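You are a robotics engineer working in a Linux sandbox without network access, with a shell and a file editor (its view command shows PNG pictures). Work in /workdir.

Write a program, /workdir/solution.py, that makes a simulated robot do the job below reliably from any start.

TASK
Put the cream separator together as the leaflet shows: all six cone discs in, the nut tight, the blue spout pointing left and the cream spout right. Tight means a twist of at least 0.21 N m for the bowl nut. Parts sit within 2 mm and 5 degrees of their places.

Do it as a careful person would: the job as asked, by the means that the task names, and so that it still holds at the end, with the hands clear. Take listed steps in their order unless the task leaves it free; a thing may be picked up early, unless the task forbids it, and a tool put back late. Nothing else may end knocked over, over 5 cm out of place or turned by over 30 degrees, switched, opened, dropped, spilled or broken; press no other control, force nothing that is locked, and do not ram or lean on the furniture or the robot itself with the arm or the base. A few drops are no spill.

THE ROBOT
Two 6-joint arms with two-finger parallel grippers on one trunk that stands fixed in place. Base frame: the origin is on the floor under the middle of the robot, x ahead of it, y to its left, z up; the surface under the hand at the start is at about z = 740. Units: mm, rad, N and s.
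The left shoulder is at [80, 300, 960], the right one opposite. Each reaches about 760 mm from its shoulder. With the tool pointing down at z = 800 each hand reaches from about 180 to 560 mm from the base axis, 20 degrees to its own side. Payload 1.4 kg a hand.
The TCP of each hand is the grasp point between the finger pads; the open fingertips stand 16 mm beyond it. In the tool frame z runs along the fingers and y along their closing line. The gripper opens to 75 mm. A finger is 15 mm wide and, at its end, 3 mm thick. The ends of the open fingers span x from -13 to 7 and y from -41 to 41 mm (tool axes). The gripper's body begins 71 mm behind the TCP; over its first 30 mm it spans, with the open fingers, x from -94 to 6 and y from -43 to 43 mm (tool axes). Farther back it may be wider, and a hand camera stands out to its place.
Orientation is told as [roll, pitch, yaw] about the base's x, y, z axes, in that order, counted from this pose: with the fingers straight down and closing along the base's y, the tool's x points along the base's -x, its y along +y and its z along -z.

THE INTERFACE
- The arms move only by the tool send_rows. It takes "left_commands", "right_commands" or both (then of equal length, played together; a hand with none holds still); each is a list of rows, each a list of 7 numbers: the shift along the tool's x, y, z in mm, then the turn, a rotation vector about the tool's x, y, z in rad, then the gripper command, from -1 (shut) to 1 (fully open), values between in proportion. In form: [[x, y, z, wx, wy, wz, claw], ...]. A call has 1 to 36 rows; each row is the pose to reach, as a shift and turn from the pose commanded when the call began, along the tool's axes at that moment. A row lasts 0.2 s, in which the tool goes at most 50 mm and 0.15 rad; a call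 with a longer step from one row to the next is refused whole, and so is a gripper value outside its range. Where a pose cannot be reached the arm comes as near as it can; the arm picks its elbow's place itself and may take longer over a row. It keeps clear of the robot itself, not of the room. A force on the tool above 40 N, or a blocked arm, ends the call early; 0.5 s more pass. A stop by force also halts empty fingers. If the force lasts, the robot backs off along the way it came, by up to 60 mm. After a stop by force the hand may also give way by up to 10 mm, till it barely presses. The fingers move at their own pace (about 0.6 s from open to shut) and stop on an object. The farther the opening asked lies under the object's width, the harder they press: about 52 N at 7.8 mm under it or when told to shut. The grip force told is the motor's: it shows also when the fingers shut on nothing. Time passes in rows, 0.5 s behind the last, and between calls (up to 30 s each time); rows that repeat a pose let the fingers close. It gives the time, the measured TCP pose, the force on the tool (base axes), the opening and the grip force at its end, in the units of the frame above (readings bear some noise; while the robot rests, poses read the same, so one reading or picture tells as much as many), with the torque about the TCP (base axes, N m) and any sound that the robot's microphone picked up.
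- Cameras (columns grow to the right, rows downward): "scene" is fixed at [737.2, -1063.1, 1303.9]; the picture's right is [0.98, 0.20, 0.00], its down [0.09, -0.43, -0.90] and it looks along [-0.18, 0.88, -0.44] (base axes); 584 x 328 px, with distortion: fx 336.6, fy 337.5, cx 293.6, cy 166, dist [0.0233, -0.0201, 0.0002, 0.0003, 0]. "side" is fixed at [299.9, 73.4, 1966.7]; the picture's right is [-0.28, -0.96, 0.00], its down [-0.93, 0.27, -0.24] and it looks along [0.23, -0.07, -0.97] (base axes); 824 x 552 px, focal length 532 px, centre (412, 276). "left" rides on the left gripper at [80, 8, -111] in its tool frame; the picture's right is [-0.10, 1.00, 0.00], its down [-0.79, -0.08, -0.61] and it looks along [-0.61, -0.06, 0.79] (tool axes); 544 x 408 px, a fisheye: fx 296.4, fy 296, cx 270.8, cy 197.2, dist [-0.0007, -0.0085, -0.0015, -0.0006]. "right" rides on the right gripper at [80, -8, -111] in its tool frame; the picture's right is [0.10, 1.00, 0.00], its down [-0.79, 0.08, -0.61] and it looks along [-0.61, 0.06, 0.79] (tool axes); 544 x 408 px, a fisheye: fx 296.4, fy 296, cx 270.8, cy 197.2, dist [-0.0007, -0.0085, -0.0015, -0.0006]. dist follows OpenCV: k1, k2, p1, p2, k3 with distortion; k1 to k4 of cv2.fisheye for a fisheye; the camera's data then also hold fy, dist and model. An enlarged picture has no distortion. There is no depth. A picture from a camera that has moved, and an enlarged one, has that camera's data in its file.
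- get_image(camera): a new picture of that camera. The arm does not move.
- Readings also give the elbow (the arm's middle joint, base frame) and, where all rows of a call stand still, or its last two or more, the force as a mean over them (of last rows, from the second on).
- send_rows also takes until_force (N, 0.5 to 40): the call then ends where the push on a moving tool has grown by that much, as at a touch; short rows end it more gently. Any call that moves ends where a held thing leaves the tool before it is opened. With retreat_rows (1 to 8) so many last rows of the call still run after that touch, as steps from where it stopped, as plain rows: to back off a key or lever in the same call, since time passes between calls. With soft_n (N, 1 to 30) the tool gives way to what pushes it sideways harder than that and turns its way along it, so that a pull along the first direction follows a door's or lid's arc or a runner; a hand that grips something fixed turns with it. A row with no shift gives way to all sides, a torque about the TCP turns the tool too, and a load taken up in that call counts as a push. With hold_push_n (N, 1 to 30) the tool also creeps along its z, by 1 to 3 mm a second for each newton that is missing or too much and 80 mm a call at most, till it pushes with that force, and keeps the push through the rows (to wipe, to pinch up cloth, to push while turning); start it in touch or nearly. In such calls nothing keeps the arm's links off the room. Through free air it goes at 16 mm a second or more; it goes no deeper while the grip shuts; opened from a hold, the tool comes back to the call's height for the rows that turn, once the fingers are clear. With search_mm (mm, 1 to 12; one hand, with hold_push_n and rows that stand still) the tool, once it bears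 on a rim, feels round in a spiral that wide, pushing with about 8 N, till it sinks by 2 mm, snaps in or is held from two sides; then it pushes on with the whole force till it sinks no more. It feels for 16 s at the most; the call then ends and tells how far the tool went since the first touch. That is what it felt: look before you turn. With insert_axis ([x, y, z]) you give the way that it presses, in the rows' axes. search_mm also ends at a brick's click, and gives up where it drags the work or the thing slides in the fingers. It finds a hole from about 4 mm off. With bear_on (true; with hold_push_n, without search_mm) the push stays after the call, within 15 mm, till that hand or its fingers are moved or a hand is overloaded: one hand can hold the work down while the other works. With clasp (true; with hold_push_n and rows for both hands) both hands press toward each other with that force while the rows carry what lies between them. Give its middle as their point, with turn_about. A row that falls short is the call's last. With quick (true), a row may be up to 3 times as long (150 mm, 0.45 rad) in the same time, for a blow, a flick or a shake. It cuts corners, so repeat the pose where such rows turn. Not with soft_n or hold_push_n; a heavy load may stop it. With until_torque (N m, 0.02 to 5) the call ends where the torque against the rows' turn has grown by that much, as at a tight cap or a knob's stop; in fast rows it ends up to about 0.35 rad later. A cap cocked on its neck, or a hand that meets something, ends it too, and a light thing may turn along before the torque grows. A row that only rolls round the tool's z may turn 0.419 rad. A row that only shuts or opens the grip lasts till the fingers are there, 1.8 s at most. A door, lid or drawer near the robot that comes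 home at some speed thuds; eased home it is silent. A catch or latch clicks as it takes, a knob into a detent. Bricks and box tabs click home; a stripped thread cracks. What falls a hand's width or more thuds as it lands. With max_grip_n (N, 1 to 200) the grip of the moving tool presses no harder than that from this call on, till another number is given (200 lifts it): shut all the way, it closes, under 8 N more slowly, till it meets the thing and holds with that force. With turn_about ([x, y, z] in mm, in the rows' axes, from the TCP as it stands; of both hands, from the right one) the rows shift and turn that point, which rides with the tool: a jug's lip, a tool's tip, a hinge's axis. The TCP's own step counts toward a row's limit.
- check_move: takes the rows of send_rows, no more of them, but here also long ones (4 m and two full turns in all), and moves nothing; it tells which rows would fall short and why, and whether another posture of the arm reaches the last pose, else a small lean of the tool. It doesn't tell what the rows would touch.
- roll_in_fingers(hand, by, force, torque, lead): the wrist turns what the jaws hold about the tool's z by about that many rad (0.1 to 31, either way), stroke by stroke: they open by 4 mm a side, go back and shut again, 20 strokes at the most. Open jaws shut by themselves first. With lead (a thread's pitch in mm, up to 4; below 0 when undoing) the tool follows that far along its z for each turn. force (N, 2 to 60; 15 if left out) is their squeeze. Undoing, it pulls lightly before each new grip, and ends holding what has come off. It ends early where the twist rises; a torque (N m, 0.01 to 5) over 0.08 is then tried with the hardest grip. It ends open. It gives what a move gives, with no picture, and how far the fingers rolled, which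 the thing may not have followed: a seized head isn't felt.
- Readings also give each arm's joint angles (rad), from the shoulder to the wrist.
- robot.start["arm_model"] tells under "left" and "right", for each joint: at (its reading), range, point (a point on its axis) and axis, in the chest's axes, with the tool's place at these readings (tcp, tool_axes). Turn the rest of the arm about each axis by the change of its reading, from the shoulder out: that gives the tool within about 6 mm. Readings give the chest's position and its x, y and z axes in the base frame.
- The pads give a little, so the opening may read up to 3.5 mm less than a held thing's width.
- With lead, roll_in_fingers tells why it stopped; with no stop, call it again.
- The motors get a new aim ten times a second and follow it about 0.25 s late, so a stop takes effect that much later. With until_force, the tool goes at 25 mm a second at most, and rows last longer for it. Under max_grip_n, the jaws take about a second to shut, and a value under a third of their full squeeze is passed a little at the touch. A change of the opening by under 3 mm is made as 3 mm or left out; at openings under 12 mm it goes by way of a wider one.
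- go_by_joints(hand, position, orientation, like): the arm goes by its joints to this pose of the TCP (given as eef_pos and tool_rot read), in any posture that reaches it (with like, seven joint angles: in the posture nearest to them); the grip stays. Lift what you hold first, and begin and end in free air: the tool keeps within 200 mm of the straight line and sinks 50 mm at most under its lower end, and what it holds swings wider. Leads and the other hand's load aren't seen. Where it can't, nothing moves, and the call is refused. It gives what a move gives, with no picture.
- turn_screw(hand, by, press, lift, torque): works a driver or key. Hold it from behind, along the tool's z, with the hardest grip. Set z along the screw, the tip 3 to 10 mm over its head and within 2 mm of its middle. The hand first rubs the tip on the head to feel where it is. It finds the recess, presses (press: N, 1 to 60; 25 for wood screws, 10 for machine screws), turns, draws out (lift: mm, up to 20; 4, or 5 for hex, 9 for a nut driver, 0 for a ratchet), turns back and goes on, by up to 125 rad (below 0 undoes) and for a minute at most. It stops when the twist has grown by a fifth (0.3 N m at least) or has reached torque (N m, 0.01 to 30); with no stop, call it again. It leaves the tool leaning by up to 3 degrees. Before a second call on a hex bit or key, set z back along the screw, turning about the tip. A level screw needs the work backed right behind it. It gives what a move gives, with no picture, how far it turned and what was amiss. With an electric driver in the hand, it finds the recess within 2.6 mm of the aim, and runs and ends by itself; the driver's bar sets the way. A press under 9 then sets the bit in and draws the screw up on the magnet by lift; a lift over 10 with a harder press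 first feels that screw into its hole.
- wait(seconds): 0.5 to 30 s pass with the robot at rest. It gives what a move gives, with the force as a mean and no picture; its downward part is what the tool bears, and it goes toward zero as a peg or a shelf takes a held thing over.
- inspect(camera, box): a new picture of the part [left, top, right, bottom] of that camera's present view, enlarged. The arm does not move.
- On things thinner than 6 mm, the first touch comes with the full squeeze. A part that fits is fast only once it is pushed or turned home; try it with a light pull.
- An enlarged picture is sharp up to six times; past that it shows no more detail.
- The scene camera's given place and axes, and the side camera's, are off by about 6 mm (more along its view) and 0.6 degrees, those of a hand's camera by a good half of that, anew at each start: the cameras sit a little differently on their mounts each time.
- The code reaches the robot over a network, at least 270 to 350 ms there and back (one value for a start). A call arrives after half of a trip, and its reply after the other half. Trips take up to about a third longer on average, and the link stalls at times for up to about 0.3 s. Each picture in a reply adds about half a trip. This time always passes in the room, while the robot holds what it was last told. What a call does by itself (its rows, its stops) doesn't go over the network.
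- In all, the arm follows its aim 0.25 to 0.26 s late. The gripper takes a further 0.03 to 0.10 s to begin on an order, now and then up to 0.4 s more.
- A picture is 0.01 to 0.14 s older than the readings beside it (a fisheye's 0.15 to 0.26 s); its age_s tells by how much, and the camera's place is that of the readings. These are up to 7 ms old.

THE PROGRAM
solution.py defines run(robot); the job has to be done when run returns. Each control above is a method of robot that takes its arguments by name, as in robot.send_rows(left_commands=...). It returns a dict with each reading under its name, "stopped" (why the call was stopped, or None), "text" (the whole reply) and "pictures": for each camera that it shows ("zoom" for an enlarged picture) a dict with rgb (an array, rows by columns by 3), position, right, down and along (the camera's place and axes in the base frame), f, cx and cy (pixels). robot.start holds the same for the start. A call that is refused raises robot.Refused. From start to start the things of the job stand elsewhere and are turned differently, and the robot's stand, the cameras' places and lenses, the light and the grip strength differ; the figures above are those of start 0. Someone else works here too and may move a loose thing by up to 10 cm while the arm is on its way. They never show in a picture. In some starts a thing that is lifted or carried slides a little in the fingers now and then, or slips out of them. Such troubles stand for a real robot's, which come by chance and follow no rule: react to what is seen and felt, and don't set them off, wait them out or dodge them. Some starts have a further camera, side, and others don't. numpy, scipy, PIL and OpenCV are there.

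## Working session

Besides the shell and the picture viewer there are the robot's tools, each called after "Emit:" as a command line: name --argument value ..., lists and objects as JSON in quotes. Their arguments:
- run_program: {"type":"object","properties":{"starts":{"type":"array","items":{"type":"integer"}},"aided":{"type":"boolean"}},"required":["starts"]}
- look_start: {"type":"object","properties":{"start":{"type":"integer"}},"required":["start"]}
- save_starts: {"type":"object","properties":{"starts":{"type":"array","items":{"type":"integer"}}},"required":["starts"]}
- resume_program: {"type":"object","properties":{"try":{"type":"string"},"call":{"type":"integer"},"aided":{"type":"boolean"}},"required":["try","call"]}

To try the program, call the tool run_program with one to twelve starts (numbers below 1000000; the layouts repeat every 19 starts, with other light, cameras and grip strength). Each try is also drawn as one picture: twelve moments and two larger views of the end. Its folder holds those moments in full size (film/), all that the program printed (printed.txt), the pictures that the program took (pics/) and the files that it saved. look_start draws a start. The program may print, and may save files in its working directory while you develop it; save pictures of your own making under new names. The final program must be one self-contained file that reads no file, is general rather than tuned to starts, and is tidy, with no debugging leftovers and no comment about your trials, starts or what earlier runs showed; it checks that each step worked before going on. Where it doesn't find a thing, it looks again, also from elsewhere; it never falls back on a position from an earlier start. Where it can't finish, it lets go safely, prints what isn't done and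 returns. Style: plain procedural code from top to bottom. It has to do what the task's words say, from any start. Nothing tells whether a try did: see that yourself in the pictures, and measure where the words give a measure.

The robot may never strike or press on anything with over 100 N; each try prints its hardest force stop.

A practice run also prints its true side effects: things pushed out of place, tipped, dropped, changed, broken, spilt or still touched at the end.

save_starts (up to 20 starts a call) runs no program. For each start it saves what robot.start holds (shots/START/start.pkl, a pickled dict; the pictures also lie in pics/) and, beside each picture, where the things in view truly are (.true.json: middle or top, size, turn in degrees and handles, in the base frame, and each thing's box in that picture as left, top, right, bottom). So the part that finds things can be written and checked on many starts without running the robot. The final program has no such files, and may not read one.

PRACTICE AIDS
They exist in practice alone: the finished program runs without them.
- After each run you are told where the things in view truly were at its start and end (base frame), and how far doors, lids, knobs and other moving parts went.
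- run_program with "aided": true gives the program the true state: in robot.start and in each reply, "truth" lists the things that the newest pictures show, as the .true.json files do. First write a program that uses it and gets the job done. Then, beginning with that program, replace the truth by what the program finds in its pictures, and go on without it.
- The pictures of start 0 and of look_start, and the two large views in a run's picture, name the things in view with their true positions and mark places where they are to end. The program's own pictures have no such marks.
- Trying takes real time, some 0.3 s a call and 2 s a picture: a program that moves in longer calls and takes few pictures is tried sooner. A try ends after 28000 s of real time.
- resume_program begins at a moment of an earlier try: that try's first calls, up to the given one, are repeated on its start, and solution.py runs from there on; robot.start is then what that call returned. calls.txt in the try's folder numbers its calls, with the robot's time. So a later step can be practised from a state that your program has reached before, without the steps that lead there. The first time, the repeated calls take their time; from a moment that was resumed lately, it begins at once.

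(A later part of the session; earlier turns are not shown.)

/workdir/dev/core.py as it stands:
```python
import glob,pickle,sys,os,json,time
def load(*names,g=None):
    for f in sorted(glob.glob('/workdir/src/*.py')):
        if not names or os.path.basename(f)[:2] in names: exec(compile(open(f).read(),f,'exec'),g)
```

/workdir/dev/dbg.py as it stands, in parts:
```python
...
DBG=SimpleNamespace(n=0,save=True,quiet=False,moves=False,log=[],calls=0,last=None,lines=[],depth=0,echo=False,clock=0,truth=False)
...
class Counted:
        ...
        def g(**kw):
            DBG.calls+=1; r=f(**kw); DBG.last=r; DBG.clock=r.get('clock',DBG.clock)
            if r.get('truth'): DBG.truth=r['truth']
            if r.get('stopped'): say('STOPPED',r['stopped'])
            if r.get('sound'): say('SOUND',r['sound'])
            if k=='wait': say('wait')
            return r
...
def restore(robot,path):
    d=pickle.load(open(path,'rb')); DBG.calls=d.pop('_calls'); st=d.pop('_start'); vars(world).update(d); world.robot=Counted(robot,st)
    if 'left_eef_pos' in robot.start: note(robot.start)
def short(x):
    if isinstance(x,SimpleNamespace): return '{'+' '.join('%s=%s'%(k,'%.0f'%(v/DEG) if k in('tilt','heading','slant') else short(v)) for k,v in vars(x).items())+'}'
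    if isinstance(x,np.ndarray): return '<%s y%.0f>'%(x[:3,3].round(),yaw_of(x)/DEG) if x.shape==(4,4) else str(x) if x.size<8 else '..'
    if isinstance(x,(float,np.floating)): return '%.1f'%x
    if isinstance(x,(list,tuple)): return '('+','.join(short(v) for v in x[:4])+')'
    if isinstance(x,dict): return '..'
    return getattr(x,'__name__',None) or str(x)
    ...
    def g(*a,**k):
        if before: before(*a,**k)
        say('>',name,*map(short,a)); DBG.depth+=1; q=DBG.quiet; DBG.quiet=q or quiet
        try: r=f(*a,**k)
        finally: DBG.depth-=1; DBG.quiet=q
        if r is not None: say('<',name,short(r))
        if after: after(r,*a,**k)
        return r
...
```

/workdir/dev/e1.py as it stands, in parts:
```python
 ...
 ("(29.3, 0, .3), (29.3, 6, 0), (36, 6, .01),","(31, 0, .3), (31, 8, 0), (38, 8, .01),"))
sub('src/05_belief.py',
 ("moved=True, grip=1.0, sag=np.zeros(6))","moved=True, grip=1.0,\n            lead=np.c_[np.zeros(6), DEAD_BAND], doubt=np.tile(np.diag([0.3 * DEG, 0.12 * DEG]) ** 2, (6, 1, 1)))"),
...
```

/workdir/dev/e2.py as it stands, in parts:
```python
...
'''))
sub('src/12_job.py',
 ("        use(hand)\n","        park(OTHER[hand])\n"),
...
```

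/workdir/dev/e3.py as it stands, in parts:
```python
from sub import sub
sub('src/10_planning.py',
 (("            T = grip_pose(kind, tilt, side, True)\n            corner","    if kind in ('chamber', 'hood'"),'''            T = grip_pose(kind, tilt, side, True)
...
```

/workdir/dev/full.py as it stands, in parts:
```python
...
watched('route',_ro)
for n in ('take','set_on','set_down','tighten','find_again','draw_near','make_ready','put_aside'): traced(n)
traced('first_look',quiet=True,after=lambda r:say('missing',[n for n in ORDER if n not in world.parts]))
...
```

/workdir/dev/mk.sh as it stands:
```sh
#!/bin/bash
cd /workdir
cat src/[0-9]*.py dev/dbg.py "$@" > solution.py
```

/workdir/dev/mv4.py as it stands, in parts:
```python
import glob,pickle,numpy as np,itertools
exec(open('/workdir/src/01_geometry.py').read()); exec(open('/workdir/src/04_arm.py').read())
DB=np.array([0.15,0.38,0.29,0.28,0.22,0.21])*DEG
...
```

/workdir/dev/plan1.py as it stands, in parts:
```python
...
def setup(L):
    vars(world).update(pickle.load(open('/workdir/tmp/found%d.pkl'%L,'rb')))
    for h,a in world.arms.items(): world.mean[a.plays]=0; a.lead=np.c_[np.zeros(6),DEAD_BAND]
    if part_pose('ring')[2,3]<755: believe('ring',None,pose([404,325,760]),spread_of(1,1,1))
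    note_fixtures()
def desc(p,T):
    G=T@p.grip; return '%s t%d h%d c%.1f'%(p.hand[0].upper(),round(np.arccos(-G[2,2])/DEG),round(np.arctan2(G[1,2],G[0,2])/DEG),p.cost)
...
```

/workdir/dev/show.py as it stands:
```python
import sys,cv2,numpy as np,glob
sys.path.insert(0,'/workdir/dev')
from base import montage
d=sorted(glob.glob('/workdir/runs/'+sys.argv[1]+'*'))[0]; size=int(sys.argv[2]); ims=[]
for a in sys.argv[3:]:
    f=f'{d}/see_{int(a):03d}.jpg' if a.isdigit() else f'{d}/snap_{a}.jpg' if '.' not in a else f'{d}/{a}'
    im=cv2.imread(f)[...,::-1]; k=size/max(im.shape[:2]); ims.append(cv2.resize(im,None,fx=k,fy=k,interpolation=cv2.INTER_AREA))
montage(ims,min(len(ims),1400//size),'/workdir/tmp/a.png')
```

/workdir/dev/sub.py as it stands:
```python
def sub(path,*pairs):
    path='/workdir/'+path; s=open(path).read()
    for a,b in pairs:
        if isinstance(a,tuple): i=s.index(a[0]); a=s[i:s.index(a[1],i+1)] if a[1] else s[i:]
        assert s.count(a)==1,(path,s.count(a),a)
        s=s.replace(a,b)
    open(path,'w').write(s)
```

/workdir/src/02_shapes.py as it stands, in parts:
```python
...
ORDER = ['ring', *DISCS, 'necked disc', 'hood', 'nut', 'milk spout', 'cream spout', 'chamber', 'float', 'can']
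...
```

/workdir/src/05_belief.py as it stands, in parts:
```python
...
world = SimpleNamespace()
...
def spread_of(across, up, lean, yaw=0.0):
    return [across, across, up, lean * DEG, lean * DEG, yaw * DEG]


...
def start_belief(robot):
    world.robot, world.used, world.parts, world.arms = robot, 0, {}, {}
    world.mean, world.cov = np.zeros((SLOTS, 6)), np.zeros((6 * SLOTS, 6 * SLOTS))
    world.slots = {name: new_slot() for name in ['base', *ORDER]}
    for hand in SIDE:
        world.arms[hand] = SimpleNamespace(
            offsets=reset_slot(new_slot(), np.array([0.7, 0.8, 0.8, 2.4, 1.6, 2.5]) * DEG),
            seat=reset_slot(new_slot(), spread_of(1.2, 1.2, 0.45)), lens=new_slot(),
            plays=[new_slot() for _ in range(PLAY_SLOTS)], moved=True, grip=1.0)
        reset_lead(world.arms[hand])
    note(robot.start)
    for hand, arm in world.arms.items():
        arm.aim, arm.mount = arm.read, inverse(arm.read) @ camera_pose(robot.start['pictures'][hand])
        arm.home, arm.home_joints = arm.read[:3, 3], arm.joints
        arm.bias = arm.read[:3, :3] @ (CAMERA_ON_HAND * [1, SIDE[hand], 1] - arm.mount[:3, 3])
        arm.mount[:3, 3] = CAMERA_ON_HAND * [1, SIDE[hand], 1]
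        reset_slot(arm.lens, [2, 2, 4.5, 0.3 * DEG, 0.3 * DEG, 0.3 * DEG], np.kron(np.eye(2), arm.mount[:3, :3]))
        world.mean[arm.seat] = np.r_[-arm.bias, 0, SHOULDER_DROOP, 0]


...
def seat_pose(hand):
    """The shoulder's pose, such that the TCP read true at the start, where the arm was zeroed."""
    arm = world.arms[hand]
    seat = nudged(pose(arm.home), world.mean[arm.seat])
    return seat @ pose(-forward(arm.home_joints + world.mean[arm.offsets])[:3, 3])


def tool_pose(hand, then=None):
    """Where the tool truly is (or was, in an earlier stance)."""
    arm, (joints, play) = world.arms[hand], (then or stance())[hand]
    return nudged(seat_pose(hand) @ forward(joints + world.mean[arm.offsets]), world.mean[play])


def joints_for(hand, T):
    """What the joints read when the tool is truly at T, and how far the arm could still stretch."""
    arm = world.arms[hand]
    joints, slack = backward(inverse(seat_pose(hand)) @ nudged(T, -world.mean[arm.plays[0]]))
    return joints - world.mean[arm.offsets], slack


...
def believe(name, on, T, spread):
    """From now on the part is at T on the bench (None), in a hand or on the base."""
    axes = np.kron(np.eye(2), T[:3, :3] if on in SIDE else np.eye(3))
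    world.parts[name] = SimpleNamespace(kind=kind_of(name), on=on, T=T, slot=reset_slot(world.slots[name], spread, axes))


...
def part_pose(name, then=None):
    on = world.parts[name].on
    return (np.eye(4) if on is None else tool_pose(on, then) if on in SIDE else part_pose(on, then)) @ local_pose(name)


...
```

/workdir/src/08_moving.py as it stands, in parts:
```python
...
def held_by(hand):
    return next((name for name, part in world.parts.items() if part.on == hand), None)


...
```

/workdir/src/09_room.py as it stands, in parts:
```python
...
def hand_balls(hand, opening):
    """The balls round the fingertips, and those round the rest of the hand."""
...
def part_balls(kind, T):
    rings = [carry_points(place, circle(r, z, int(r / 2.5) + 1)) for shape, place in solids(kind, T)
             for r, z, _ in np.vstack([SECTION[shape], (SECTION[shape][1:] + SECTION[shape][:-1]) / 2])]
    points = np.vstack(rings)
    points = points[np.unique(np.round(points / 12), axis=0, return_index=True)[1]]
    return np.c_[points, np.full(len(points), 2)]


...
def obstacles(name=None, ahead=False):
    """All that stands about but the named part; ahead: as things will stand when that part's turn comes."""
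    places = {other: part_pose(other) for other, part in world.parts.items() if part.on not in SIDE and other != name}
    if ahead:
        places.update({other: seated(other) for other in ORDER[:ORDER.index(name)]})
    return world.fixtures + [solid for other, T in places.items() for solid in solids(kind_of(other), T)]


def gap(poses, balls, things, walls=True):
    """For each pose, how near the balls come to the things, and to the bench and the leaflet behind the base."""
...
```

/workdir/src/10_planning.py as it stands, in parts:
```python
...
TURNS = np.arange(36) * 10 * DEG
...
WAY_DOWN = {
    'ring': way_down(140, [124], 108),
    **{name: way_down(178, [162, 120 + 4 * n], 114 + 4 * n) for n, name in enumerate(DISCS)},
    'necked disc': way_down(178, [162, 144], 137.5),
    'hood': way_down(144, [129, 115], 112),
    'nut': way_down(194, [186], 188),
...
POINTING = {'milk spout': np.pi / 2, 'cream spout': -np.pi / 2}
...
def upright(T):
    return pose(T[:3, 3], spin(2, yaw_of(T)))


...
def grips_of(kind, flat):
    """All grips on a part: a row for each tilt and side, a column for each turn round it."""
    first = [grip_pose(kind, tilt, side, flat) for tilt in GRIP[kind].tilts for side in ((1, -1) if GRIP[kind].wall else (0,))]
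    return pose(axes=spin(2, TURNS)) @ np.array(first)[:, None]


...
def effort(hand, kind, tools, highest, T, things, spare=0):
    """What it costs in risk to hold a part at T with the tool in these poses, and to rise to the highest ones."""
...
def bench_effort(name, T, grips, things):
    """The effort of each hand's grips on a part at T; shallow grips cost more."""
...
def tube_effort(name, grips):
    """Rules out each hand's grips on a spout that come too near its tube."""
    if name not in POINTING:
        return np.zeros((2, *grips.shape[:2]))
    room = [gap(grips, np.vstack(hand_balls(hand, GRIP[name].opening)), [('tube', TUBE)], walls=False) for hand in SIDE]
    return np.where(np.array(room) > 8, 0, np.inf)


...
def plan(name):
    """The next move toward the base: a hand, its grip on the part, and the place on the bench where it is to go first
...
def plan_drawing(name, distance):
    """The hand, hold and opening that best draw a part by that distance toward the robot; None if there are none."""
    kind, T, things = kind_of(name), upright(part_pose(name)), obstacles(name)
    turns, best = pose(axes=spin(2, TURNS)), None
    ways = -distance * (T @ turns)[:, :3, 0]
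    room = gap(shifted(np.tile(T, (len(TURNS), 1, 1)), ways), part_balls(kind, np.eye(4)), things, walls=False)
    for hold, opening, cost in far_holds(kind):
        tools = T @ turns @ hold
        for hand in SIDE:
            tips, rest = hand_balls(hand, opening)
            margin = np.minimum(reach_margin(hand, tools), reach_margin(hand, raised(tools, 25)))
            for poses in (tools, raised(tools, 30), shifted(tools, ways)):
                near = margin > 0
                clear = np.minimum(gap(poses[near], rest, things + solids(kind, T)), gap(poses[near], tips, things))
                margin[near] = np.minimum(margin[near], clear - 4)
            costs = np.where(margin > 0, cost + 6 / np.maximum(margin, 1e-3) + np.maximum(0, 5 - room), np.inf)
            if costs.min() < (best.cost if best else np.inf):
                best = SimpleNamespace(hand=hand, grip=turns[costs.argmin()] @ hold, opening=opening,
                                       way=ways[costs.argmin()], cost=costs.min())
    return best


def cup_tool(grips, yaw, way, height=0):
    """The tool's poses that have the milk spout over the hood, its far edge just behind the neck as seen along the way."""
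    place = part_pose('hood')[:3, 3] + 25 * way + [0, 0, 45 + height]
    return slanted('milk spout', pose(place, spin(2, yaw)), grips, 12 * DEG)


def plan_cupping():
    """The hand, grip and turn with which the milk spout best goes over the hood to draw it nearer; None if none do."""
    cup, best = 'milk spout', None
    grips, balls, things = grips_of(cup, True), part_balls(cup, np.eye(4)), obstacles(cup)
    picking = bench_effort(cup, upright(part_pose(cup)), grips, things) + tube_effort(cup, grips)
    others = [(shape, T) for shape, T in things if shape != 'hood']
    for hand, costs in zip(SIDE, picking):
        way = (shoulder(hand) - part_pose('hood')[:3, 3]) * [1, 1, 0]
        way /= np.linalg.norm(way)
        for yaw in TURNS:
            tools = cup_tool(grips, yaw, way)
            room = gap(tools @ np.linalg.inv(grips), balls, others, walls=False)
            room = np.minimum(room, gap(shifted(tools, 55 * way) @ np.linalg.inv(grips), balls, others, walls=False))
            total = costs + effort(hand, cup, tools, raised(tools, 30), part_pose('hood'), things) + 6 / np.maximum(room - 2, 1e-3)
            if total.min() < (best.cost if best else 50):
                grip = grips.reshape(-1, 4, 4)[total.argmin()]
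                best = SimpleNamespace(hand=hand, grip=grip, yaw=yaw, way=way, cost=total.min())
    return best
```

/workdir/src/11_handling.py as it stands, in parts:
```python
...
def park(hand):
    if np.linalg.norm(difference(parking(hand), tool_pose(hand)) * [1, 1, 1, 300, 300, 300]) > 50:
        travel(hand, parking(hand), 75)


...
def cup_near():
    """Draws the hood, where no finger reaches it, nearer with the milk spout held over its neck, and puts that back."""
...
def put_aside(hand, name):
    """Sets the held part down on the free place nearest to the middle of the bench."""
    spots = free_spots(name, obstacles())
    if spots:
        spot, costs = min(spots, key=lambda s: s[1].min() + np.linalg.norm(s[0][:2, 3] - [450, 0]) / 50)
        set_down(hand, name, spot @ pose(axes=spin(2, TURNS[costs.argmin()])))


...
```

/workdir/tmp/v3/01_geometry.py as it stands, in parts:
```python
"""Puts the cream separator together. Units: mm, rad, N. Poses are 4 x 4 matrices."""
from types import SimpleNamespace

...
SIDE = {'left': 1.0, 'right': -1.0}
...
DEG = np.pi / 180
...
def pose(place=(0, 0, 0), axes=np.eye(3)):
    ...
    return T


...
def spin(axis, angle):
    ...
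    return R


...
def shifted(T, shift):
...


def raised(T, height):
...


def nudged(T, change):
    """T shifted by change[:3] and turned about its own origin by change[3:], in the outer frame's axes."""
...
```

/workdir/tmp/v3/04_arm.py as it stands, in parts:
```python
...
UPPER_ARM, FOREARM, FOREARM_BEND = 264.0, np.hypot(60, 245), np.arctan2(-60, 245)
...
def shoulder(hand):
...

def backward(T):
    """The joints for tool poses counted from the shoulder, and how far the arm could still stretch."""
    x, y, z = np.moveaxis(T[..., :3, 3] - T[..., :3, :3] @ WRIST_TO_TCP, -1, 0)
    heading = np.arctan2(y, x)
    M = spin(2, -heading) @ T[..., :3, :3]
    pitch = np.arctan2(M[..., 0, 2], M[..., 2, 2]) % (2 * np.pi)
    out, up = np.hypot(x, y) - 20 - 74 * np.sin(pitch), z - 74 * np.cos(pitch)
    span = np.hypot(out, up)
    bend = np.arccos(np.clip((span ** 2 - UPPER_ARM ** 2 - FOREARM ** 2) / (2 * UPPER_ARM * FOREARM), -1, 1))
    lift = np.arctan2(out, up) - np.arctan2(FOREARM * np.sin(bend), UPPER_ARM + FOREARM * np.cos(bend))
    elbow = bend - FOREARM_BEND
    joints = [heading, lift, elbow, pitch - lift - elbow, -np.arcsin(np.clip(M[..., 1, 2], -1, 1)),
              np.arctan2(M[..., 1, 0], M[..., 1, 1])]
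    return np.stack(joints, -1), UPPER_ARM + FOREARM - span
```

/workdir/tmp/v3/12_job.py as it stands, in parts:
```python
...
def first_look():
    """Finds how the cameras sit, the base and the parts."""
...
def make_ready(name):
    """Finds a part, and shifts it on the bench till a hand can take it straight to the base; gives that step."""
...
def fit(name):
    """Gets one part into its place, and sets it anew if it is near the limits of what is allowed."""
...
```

Emit:
run_program --starts '[30,49]' --aided true

```text
start 30: the program ran to its end; ended at 174 s after 64 calls; force stops 0; side effects: none; picture: runs/041_start30/film.png
truly, at the start (base frame, mm): sealing ring middle [428.0, 343.0, 762.0], turned -95.0 degrees; cone disc middle [421.0, 255.0, 769.0], turned -95.0 degrees; cone disc middle [413.0, 168.0, 769.0], turned -95.0 degrees; cone disc middle [406.0, 80.0, 769.0], turned -95.0 degrees; cone disc middle [518.0, 335.0, 769.0], turned -95.0 degrees; cone disc middle [510.0, 248.0, 769.0], turned -95.0 degrees; cone disc middle [503.0, 160.0, 769.0], turned -95.0 degrees; necked disc middle [496.0, 72.0, 778.0], turned -95.0 degrees; bowl hood middle [751.0, -44.0, 773.0], turned -176.0 degrees; milk spout middle [644.0, 142.0, 770.0], turned 95.0 degrees; cream spout middle [437.0, -280.0, 761.0], turned -89.0 degrees; float chamber middle [706.0, -243.0, 768.0], turned -47.0 degrees; float middle [486.0, -553.0, 752.0], turned -176.0 degrees; milk can middle [678.0, -501.0, 783.0], turned 140.0 degrees; bowl nut middle [425.0, -55.0, 746.0], turned -134.0 degrees; peg board middle [462.0, 208.0, 760.0], turned -95.0 degrees
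truly, at the end (base frame, mm): sealing ring middle [428.0, 343.0, 762.0], turned -95.0 degrees; cone disc middle [421.0, 255.0, 769.0], turned -95.0 degrees; cone disc middle [413.0, 168.0, 769.0], turned -95.0 degrees; cone disc middle [406.0, 80.0, 769.0], turned -95.0 degrees; cone disc middle [518.0, 335.0, 769.0], turned -95.0 degrees; cone disc middle [510.0, 248.0, 769.0], turned -95.0 degrees; cone disc middle [503.0, 160.0, 769.0], turned -95.0 degrees; necked disc middle [496.0, 72.0, 778.0], turned -95.0 degrees; bowl hood middle [459.0, -121.0, 773.0], turned 163.0 degrees; milk spout middle [653.0, 137.0, 770.0], turned 90.0 degrees; cream spout middle [437.0, -280.0, 761.0], turned -89.0 degrees; float chamber middle [706.0, -243.0, 768.0], turned -47.0 degrees; float middle [486.0, -553.0, 752.0], turned -176.0 degrees; milk can middle [678.0, -501.0, 783.0], turned 140.0 degrees; bowl nut middle [425.0, -55.0, 746.0], turned -134.0 degrees; separator crank middle [686.0, -100.0, 769.0], turned to -0.0 degrees (shut 0.0, open 360.0)
truly, parts that move: separator crank turns from 0 (shut) to 360 (open) degrees: -0 at the start, -0 to -0 on the way, -0 at the end
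[ 49.  300.9 958.7]
m8 ('bowl hood', [744.0, -42.0, 773.0], 0) ('milk spout', [702.0, -5.0, 786.0], 9)
m6 ('bowl hood', [704.0, -23.0, 773.0], 0) ('milk spout', [651.0, 20.0, 802.0], 14)
m8 ('bowl hood', [704.0, -23.0, 773.0], 0) ('milk spout', [659.0, 17.0, 849.0], 15)
{hand=left grip=<[-2.  1. 65.] y150> cost=2.2 spot=None}
ready ('bowl hood', [704.0, -23.0, 773.0], 0) ('milk spout', [653.0, 137.0, 770.0], 0)
taken ('bowl hood', [704.0, -23.0, 810.0], 0) ('milk spout', [653.0, 137.0, 770.0], 0)

start 49: the program ran to its end; ended at 176 s after 62 calls; force stops 0; side effects: none; picture: runs/041_start49/film.png
truly, at the start (base frame, mm): sealing ring middle [428.0, 343.0, 762.0], turned -95.0 degrees; cone disc middle [421.0, 255.0, 769.0], turned -95.0 degrees; cone disc middle [413.0, 168.0, 769.0], turned -95.0 degrees; cone disc middle [406.0, 80.0, 769.0], turned -95.0 degrees; cone disc middle [518.0, 335.0, 769.0], turned -95.0 degrees; cone disc middle [510.0, 248.0, 769.0], turned -95.0 degrees; cone disc middle [503.0, 160.0, 769.0], turned -95.0 degrees; necked disc middle [496.0, 72.0, 778.0], turned -95.0 degrees; bowl hood middle [751.0, -44.0, 773.0], turned -176.0 degrees; milk spout middle [644.0, 142.0, 770.0], turned 95.0 degrees; cream spout middle [437.0, -280.0, 761.0], turned -89.0 degrees; float chamber middle [706.0, -243.0, 768.0], turned -47.0 degrees; float middle [486.0, -553.0, 752.0], turned -176.0 degrees; milk can middle [678.0, -501.0, 783.0], turned 140.0 degrees; bowl nut middle [425.0, -55.0, 746.0], turned -134.0 degrees; peg board middle [462.0, 208.0, 760.0], turned -95.0 degrees
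truly, at the end (base frame, mm): sealing ring middle [428.0, 343.0, 762.0], turned -95.0 degrees; cone disc middle [421.0, 255.0, 769.0], turned -95.0 degrees; cone disc middle [413.0, 168.0, 769.0], turned -95.0 degrees; cone disc middle [406.0, 80.0, 769.0], turned -95.0 degrees; cone disc middle [518.0, 335.0, 769.0], turned -95.0 degrees; cone disc middle [510.0, 248.0, 769.0], turned -95.0 degrees; cone disc middle [503.0, 160.0, 769.0], turned -95.0 degrees; necked disc middle [496.0, 72.0, 778.0], turned -95.0 degrees; bowl hood middle [458.0, -119.0, 773.0], turned 175.0 degrees; milk spout middle [648.0, 137.0, 770.0], turned 103.0 degrees; cream spout middle [437.0, -280.0, 761.0], turned -89.0 degrees; float chamber middle [706.0, -243.0, 768.0], turned -47.0 degrees; float middle [486.0, -553.0, 752.0], turned -176.0 degrees; milk can middle [678.0, -501.0, 783.0], turned 140.0 degrees; bowl nut middle [425.0, -55.0, 746.0], turned -134.0 degrees; separator crank middle [686.0, -100.0, 769.0], turned to -0.0 degrees (shut 0.0, open 360.0)
truly, parts that move: separator crank turns from 0 (shut) to 360 (open) degrees: -0 at the start, -0 to -0 on the way, -0 at the end
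[ 49.1 300.8 958.3]
m8 ('bowl hood', [751.0, -44.0, 773.0], 0) ('milk spout', [696.0, -8.0, 805.0], 11)
m6 ('bowl hood', [707.0, -22.0, 773.0], 0) ('milk spout', [647.0, 14.0, 803.0], 13)
m8 ('bowl hood', [707.0, -22.0, 773.0], 0) ('milk spout', [656.0, 12.0, 848.0], 14)
{hand=left grip=<[-3.  2. 67.] y150> cost=3.5 spot=None}
ready ('bowl hood', [707.0, -22.0, 773.0], 0) ('milk spout', [648.0, 137.0, 770.0], 0)
taken ('bowl hood', [707.0, -21.0, 809.0], 0) ('milk spout', [648.0, 137.0, 770.0], 0)
```

```bash
cd /workdir/dev; grep -E "m8|m6|STOP|SOUND|wait" ../runs/041_start30/trace.txt | cut -c1-150; cat > short.py <<'E'
from plan1 import *
def ok(name):
    for k in range(4):
        if plan(name): return 'P%d'%k
        p=plan_drawing(name,45)
        if p is None: return 'C' if name=='hood' and plan_cupping() else None
        believe(name,None,shifted(part_pose(name),p.way*0.8),spread_of(1,1,1))
for L in map(int,sys.argv[1:]):
    out=[]
    for name in ORDER[7:]+['ring','disc 6']:
        r=[]
        for x in (30,40,50,60):
            setup(L)
            for h,a in world.arms.items(): a.home=a.home+[x-seat_pose(h)[0,3],0,0]
            for o in ORDER[:min(10 if name not in POINTING else 12,ORDER.index(name))]: believe(o,'base',pose([0,0,WAY_DOWN[o].seat]),spread_of(1,1,1))
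            r.append(ok(name))
            if r[-1]: break
        if r[0] is None: out.append('%s %s'%(name,r))
    print(L,*out,sep=' | ',flush=True)
E
(python short.py 0 2 4 6 8 10 12 14 16 18 > ../tmp/o0.txt & python short.py 1 3 5 7 9 11 13 15 17 > ../tmp/o1.txt; wait); sort -n ../tmp/o0.txt ../tmp/o1.txt
```

```text
[31]     m8 l tcp [742.3  24.7 853. ] open 4.5 F [-2.7  1.3  2.3] M [ 6. -2.  4.]
[36]     m6 l tcp [683.2  53.3 816.3] open 4.2 F [ 3.1 -0.8 -1.6] M [13. -1.  0.]
[39]     m8 l tcp [690.2  49.7 864.1] open 4.2 F [ 2.8 -0.5 -1.9] M [ 7. -2.  0.]
0
1
2
3 | hood [None, None, 'P1']
4
5 | chamber [None, 'P2']
6
7
8
9
10
11 | hood [None, 'C']
12
13
14
15
16
17
18
```

```bash
cd /workdir; sed -n 5,24p runs/041_start30/trace.txt | cut -c1-170; sed -n 24,38p runs/041_start30/calls.txt | tr '\n' ';'; ls runs/041_start30/snap*; grep -E "m8|m6" runs/041_start49/trace.txt | cut -c1-120; python dev/show.py 041_start30 460 c31 c36 c39
```

```text
[16] CHECKPOINT looked
[16] > make_ready hood
[16]   PLAN hood NONE
[16]   > draw_near hood
[16]     DRAW hood None
[16]     > take left milk spout <[ 40. -45.  38.] y40>
[18]       see#1 l w milk spout fit 0.74 OK at [648.8 108.  742.6] axis [-0.4 -0. ] yaw 90.2 inno [-0.8  5.6  1. ]
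[20]       see#2 l w milk spout fit 0.68 OK at [648.6 107.6 742.6] axis [-0.2  0. ] yaw 94.1 inno [-0.3  1.  -0.1]
[24]       gripped l tcp [690.3 151.6 778. ] open 4.5 F [-4.8  0.3  0.5] M [-3. -7. -2.]
[26]       see#3 l w milk spout fit 0.74 OK at [646.2 110.3 782.7] axis [1.3 1.9] yaw 92.9 inno [ 1.2  2.4 -2.6]
[26]     < take True
[29]     see#4 l w hood fit 0.74 OK at [754.5 -42.1 741.5] axis [ 0.2 -0.5] inno [2.1 1.3 7.1]
[29]     see#5 l w milk spout fit 0.76 OK at [724.3 -30.2 821.5] axis [-11.9   2. ] yaw 128.9 inno [ 0.6  0.3 -0.7]
[31]     m8 l tcp [742.3  24.7 853. ] open 4.5 F [-2.7  1.3  2.3] M [ 6. -2.  4.]
[36]     m6 l tcp [683.2  53.3 816.3] open 4.2 F [ 3.1 -0.8 -1.6] M [13. -1.  0.]
[39]     m8 l tcp [690.2  49.7 864.1] open 4.2 F [ 2.8 -0.5 -1.9] M [ 7. -2.  0.]
[40]     > set_down left milk spout <[650. 109. 738.] y90>
[42]       LETGO milk spout [ 57.  205.9   3.9] axis [-0.8  0.4] yaw 90.3
[46]     see#6 l w hood fit 0.75 OK at [703.9 -22.5 741.5] axis [ 0.2 -0.2] inno [-5.2 -1.2 -6.2]
[46]   < draw_near True
24 73.7 s send_rows;25 77.1 s send_rows;26 77.4 s get_image;27 82.9 s send_rows;28 85.5 s send_rows;29 85.8 s get_image;30 90.0 s send_rows;31 90.3 s get_image;32 90.7 s inspect;33 94.3 s send_rows;34 96.7 s send_rows;35 102.1 s send_rows;36 102.4 s get_image;37 102.9 s inspect;38 107.6 s send_rows;runs/041_start30/snap_c31.jpg
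runs/041_start30/snap_c36.jpg
runs/041_start30/snap_c39.jpg
[31]     m8 l tcp [736.1  27.2 821.2] open 4.6 F [-1.   0.4 -0.9] M [10.  1.  2.]
[36]     m6 l tcp [685.5  52.1 820.2] open 4.4 F [ 1.8 -0.7 -2.5] M [ 4. -1.  0.]
[39]     m8 l tcp [692.9  49.5 866.4] open 4.4 F [-0.5 -0.2 -2.2] M [10. -9.  4.]
```

View /workdir/tmp/a.png

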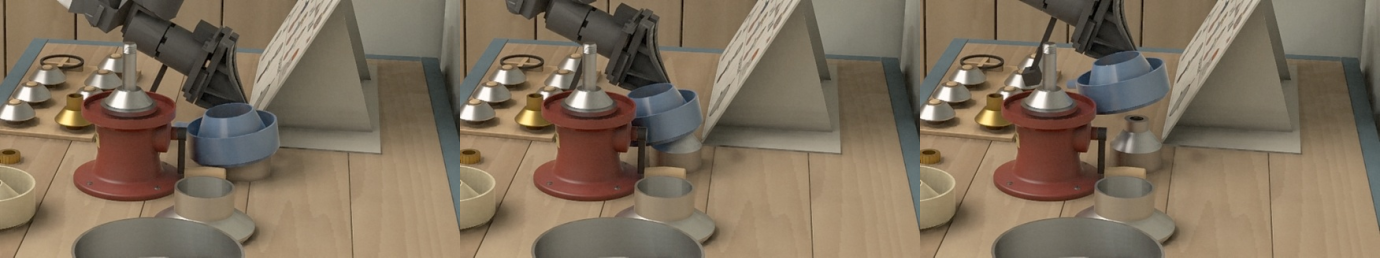

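```bash
cd /workdir; cat > dev/y7.py <<'E'
_send=send
def raw(tag,r): print(tag,'t%.1f'%r['clock'],np.array(r['left_eef_pos']),np.round(np.array(r['left_joint angles'])/DEG,1)[[0,1,3,4,5,6]],np.array(r['left_ft_force']))
def send(hand,aims,opening=None,**o):
    r=_send(hand,aims,opening,**o)
    if DBG.calls>=27:
        j,s=backward(shifted(np.array(aims),-shoulder(hand))); print('aim',len(aims),aims[-1][:3,3],j[-1]/DEG,'slack',s[::3]); raw(' end',r)
        for _ in range(2): raw(' wait',world.robot.wait(seconds=0.5))
        print(' believed',tool_pose(hand)[:3,3])
    if DBG.calls>40: raise SystemExit
    return r
def run(robot):
    restore(robot,'/workdir/runs/041_start30/world_016.pkl')
    try: cup_near()
    except SystemExit: pass
E
dev/mk.sh dev/full.py dev/y7.py
```

```text
(no output)
```

Emit:
resume_program --try "041_start30" --call 16 --aided true

```text
start 30: the program ran to its end; ended at 92 s after 26 calls; force stops 0; side effects: sep milk is still touched; picture: runs/042_start30/film.png
truly, at the start (base frame, mm): sealing ring middle [428.0, 343.0, 762.0], turned -95.0 degrees; cone disc middle [421.0, 255.0, 769.0], turned -95.0 degrees; cone disc middle [413.0, 168.0, 769.0], turned -95.0 degrees; cone disc middle [406.0, 80.0, 769.0], turned -95.0 degrees; cone disc middle [518.0, 335.0, 769.0], turned -95.0 degrees; cone disc middle [510.0, 248.0, 769.0], turned -95.0 degrees; cone disc middle [503.0, 160.0, 769.0], turned -95.0 degrees; necked disc middle [496.0, 72.0, 778.0], turned -95.0 degrees; bowl hood middle [751.0, -44.0, 773.0], turned -176.0 degrees; milk spout middle [644.0, 142.0, 770.0], turned 95.0 degrees; cream spout middle [437.0, -280.0, 761.0], turned -89.0 degrees; float chamber middle [706.0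, -243.0, 768.0], turned -47.0 degrees; float middle [486.0, -553.0, 752.0], turned -176.0 degrees; milk can middle [678.0, -501.0, 783.0], turned 140.0 degrees; bowl nut middle [425.0, -55.0, 746.0], turned -134.0 degrees; peg board middle [462.0, 208.0, 760.0], turned -95.0 degrees
truly, at the end (base frame, mm): sealing ring middle [428.0, 343.0, 762.0], turned -95.0 degrees; cone disc middle [421.0, 255.0, 769.0], turned -95.0 degrees; cone disc middle [413.0, 168.0, 769.0], turned -95.0 degrees; cone disc middle [406.0, 80.0, 769.0], turned -95.0 degrees; cone disc middle [518.0, 335.0, 769.0], turned -95.0 degrees; cone disc middle [510.0, 248.0, 769.0], turned -95.0 degrees; cone disc middle [503.0, 160.0, 769.0], turned -95.0 degrees; necked disc middle [496.0, 72.0, 778.0], turned -95.0 degrees; bowl hood middle [751.0, -44.0, 773.0], turned -176.0 degrees; milk spout middle [701.0, -5.0, 808.0], turned 129.0 degrees; cream spout middle [437.0, -280.0, 761.0], turned -89.0 degrees; float chamber middle [706.0, -243.0, 768.0], turned -47.0 degrees; float middle [486.0, -553.0, 752.0], turned -176.0 degrees; milk can middle [678.0, -501.0, 783.0], turned 140.0 degrees; bowl nut middle [425.0, -55.0, 746.0], turned -134.0 degrees; separator crank middle [686.0, -100.0, 769.0], turned to -0.0 degrees (shut 0.0, open 360.0)
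truly, parts that move: separator crank turns from 0 (shut) to 360 (open) degrees: -0 at the start, -0 to -0 on the way, -0 at the end
aim 21 [729.5  26.5 876.5] [-25.5  71.5  41.4  -1.3 -15.2  -3.5] slack [28.2 25.5 27.8 38.  32.5 17.2 14.9]
 end t66.5 [726.4  30.  866.1] [ 25.2  72.   41.1   0.6 104.6   2.9] [-3.7  2.9 -1.2]
 wait t67.8 [726.4  30.  866.1] [ 25.2  72.   41.1   0.6 104.6   2.9] [-3.4  2.2 -0.1]
 wait t69.1 [726.4  29.9 866.2] [ 25.2  72.   41.1   0.6 104.6   2.9] [-4.3  1.9 -1.8]
 believed [721.8  32.4 876.2]
aim 9 [738.4  23.5 862.5] [-25.4  78.   31.3   2.3 -15.4  -3.2] slack [14.4  7.9  6. ]
 end t71.7 [733.4  26.1 850.4] [ 25.4  77.6  33.3   2.8 105.1   2.9] [-4.4  2.3 -0.1]
 wait t73.0 [733.4  26.1 850.4] [ 25.4  77.6  33.3   2.8 105.1   2.9] [-4.5  3.  -1. ]
 wait t74.3 [733.4  26.1 850.4] [ 25.4  77.6  33.3   2.8 105.1   2.9] [-4.7  2.2 -0.4]
 believed [728.7  28.7 860.5]
aim 15 [745.   23.  828.1] [-25.3  88.6  17.5   5.7 -15.6  -3. ] slack [6.7 5.5 2.7 0.5 0.3]
 end t78.7 [742.9  23.8 826.4] [ 25.3  87.9  18.7   6.  105.4   2.9] [ 1.9 -2.  -0.8]
 wait t80.0 [742.8  23.8 826.2] [ 25.3  87.9  18.7   6.  105.5   2.9] [ 1.4 -0.4  0.4]
 wait t81.3 [742.8  23.9 825.9] [ 25.3  87.9  18.7   6.  105.5   2.9] [ 1.9 -1.4 -0.6]
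 believed [736.   26.7 833.4]
aim 9 [744.1  20.5 828. ] [-25.5  88.6  17.5   5.7 -15.4  -3. ] slack [0.6 0.4 0.3]
 end t83.9 [739.1  24.1 810.8] [ 25.4  88.2  20.4   5.3 105.4   2.9] [ 1.6 -1.  -2.3]
 wait t85.2 [739.1  24.1 810.8] [ 25.4  88.2  20.4   5.3 105.4   2.9] [ 0.7 -0.3 -2.6]
 wait t86.5 [739.1  24.1 810.8] [ 25.4  88.2  20.4   5.3 105.4   2.9] [ 0.2 -0.8 -1.9]
 believed [732.5  27.1 817.7]
aim 8 [744.8  21.2 829.6] [-25.4  88.5  17.5   5.7 -15.2  -3. ] slack [0.6 0.3 0.3]
 end t88.9 [740.   23.8 816.6] [ 25.4  88.4  19.    6.5 105.4   2.9] [-2.3  1.3 -0.9]
 wait t90.2 [740.   23.8 816.6] [ 25.4  88.4  18.9   6.5 105.4   2.9] [-2.5  1.6  0.4]
 wait t91.5 [740.   23.8 816.7] [ 25.4  88.4  18.9   6.5 105.4   2.9] [-2.   1.4 -0.6]
 believed [733.3  26.7 823.5]
```

```bash
cd /workdir/dev; cat > /tmp/e.py <<'E'
from sub import sub
sub('src/04_arm.py',
('def backward(T):\n    """The joints for tool poses counted from the shoulder, and how far the arm could still stretch."""','def backward(T, least=0):\n    """The joints for tool poses counted from the shoulder, and how far the arm could still stretch; where that is\n    under the least, the joints fall short."""'),
('''    bend = np.arccos(np.clip((span ** 2 - UPPER''','''    kept = np.minimum(span, UPPER_ARM + FOREARM - least)
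    bend = np.arccos(np.clip((kept ** 2 - UPPER'''))
sub('src/05_belief.py',("nudged(T, -world.mean[arm.plays[0]]))\n","nudged(T, -world.mean[arm.plays[0]]), least=2.2)\n"))
E
PYTHONPATH=. python /tmp/e.py; cat > h11.py <<'E'
from plan1 import *
setup(3); cup='milk spout'; hand='left'; a=world.arms[hand]; a.home=a.home+[42-seat_pose(hand)[0,3],0,0]
grips,balls,things=grips_of(cup,True),part_balls(cup,np.eye(4)),obstacles(cup)
pick=(bench_effort(cup,upright(part_pose(cup)),grips,things)+tube_effort(cup,grips))[0]; print([(i,np.flatnonzero(np.isfinite(r)).tolist()) for i,r in enumerate(pick)])
others=[(s,T) for s,T in things if s!='hood']; way=(shoulder(hand)-part_pose('hood')[:3,3])*[1,1,0]; way/=np.linalg.norm(way); res=[]
tips,rest=hand_balls(hand,16); print(part_pose('base')[:3,3],way)
for yaw in TURNS:
    tools=cup_tool(grips,yaw,way); sl=joints_for(hand,tools)[1]; G=np.linalg.inv(grips)
    r1=gap(tools@G,balls,others,walls=False); r2=gap(shifted(tools,55*way)@G,balls,others,walls=False); g=gap(tools,rest,things)
    for i,j in zip(*np.nonzero(np.isfinite(pick))): res.append((sl[i,j],i,j,yaw/DEG,r1[i,j],r2[i,j],g[i,j],np.arctan2(tools[i,j,1,2],tools[i,j,0,2])/DEG,tools[i,j,2,3],pick[i,j]))
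print(np.array(sorted(res,reverse=True)[:5]))
E
python h11.py
```

```text
[(0, [24, 25, 29, 30, 31, 32, 34, 35]), (1, [20, 21, 23, 24, 25, 26, 27, 30]), (2, [24, 25, 31, 35]), (3, [20, 24, 27, 31]), (4, [23, 24, 25, 31, 35]), (5, [20, 27, 31]), (6, [23, 24]), (7, []), (8, [23, 24]), (9, [32])]
[597.2  -1.1 739.6] [-0.9  0.4  0. ]
[[ 45.7   9.   32.    0.   -2.   -2.  -11.4 -40.  826.1   4.3]
 [ 45.7   8.   24.  120.   -2.   -2.    5.   -0.  826.1   4. ]
 [ 45.7   8.   23.  130.   -2.   -2.    5.   -0.  826.1   4.1]
 [ 42.7   8.   24.  110.   -2.   -2.   19.7 -10.  826.1   4. ]
 [ 42.7   8.   23.  120.   -2.   -2.   19.7 -10.  826.1   4.1]]
```

```bash
cd /workdir/dev; cat > /tmp/e.py <<'E'
from sub import sub
sub('src/10_planning.py',
(('    for hand, costs in zip(SIDE, picking):','    return best\n'),'''    for hand, costs in zip(SIDE, picking):
        home = (shoulder(hand) - part_pose('hood')[:3, 3]) * [1, 1, 0]
        for veer, yaw in product(np.array([-35, 0, 35]) * DEG, TURNS):
            way = spin(2, veer) @ home / np.linalg.norm(home)
            tools = cup_tool(grips, yaw, way)
            total = costs + effort(hand, cup, tools, raised(tools, 30), part_pose('hood'), things) + abs(veer)
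            near = np.isfinite(total)
            for drawn_by in (0, 55):
                cups = shifted(tools[near] @ np.linalg.inv(grips[near]), drawn_by * way)
                total[near] += 3 / np.maximum(gap(cups, balls, others, walls=False) - 2, 1e-3)
            if total.min() < (best.cost if best else 50):
                grip = grips.reshape(-1, 4, 4)[total.argmin()]
                best = SimpleNamespace(hand=hand, grip=grip, yaw=yaw, way=way, cost=total.min())
'''))
sub('src/01_geometry.py',('from types import','from itertools import product\nfrom types import'))
E
cat sub.py; PYTHONPATH=. python /tmp/e.py; tail -32 ../src/10_planning.py | head -30; cat > h11.py <<'E'
from plan1 import *
for L,x in ((11,70),(11,50),(11,38),(3,48),(3,35)):
    setup(L); a=world.arms['left']; a.home=a.home+[x-seat_pose('left')[0,3],0,0]; t0=time.time(); p=plan_cupping()
    if p is None: print(L,x,None); continue
    G=cup_tool(p.grip,p.yaw,p.way); print(L,x,desc(p,upright(part_pose('milk spout'))),p.way,'yaw %.0f'%(p.yaw/DEG),short(G),'head %.0f slack %.1f'%(np.arctan2(G[1,2],G[0,2])/DEG,joints_for(p.hand,G)[1]),time.time()-t0)
E
python h11.py
```

```text
def sub(path,*pairs):
    path='/workdir/'+path; s=open(path).read()
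    for a,b in pairs:
        if isinstance(a,tuple): i=s.index(a[0]); a=s[i:s.index(a[1],i+1)] if a[1] else s[i:]
        assert s.count(a)==1,(path,s.count(a),a)
        s=s.replace(a,b)
    open(path,'w').write(s)
                                       way=ways[costs.argmin()], cost=costs.min())
    return best


def cup_tool(grips, yaw, way, height=0):
    """The tool's poses that have the milk spout over the hood, its far edge just behind the neck as seen along the way."""
    place = part_pose('hood')[:3, 3] + 25 * way + [0, 0, 45 + height]
    return slanted('milk spout', pose(place, spin(2, yaw)), grips, 12 * DEG)


def plan_cupping():
    """The hand, grip and turn with which the milk spout best goes over the hood to draw it nearer; None if none do."""
    cup, best = 'milk spout', None
    grips, balls, things = grips_of(cup, True), part_balls(cup, np.eye(4)), obstacles(cup)
    picking = bench_effort(cup, upright(part_pose(cup)), grips, things) + tube_effort(cup, grips)
    others = [(shape, T) for shape, T in things if shape != 'hood']
    for hand, costs in zip(SIDE, picking):
        home = (shoulder(hand) - part_pose('hood')[:3, 3]) * [1, 1, 0]
        for veer, yaw in product(np.array([-35, 0, 35]) * DEG, TURNS):
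            way = spin(2, veer) @ home / np.linalg.norm(home)
            tools = cup_tool(grips, yaw, way)
            total = costs + effort(hand, cup, tools, raised(tools, 30), part_pose('hood'), things) + abs(veer)
            near = np.isfinite(total)
            for drawn_by in (0, 55):
                cups = shifted(tools[near] @ np.linalg.inv(grips[near]), drawn_by * way)
                total[near] += 3 / np.maximum(gap(cups, balls, others, walls=False) - 2, 1e-3)
            if total.min() < (best.cost if best else 50):
                grip = grips.reshape(-1, 4, 4)[total.argmin()]
                best = SimpleNamespace(hand=hand, grip=grip, yaw=yaw, way=way, cost=total.min())
    return best
11 70 L t55 h-43 c2.1 [-0.9  0.4  0. ] yaw 120 <[730.  28. 823.] y170> head -10 slack 22.2 1.1446783542633057
11 50 L t58 h-43 c4.4 [-0.9  0.4  0. ] yaw 120 <[730.  28. 822.] y170> head -10 slack 10.2 0.9900686740875244
11 38 L t61 h-43 c9.9 [-0.9  0.4  0. ] yaw 120 <[727.  29. 827.] y170> head -10 slack 8.8 0.8437306880950928
3 48 L t55 h-34 c2.7 [-0.6  0.8  0. ] yaw 110 <[736. 113. 822.] y170> head -10 slack 27.0 1.0244324207305908
3 35 L t55 h-34 c3.1 [-0.6  0.8  0. ] yaw 120 <[725. 112. 822.] y180> head -0 slack 18.8 0.9587628841400146
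```

```bash
cd /workdir/dev; cat > /tmp/e.py <<'E'
from sub import sub
sub('src/12_job.py',
(('def run(robot):',None),'''def run(robot):
    start_belief(robot)
    left_to_do = list(ORDER)
    try:
        found = first_look()
        while found and left_to_do and fit(left_to_do[0]):
            if left_to_do.pop(0) == 'nut':
                for name in ('chamber', 'float', 'can'):
                    make_ready(name)
    except robot.Refused as refusal:
        print('The robot refused a call:', refusal)
    for hand in SIDE:
        if held_by(hand):
            put_aside(hand, held_by(hand))
        if 'base' in world.parts:
            park(hand)
    print('Not done: ' + ', '.join(left_to_do) if left_to_do else 'The separator is put together.')
'''))
sub('src/05_belief.py',('world.robot, world.used, world.parts, world.arms = robot, 0, {}, {}','world.robot, world.used, world.parts, world.arms, world.fixtures = robot, 0, {}, {}, []'))
sub('dev/full.py',("'make_ready','put_aside')","'make_ready','put_aside','cup_near')"))
E
PYTHONPATH=. python /tmp/e.py; cd ..; dev/mk.sh dev/full.py; cp -r src tmp/v4
```

```text
(no output)
```

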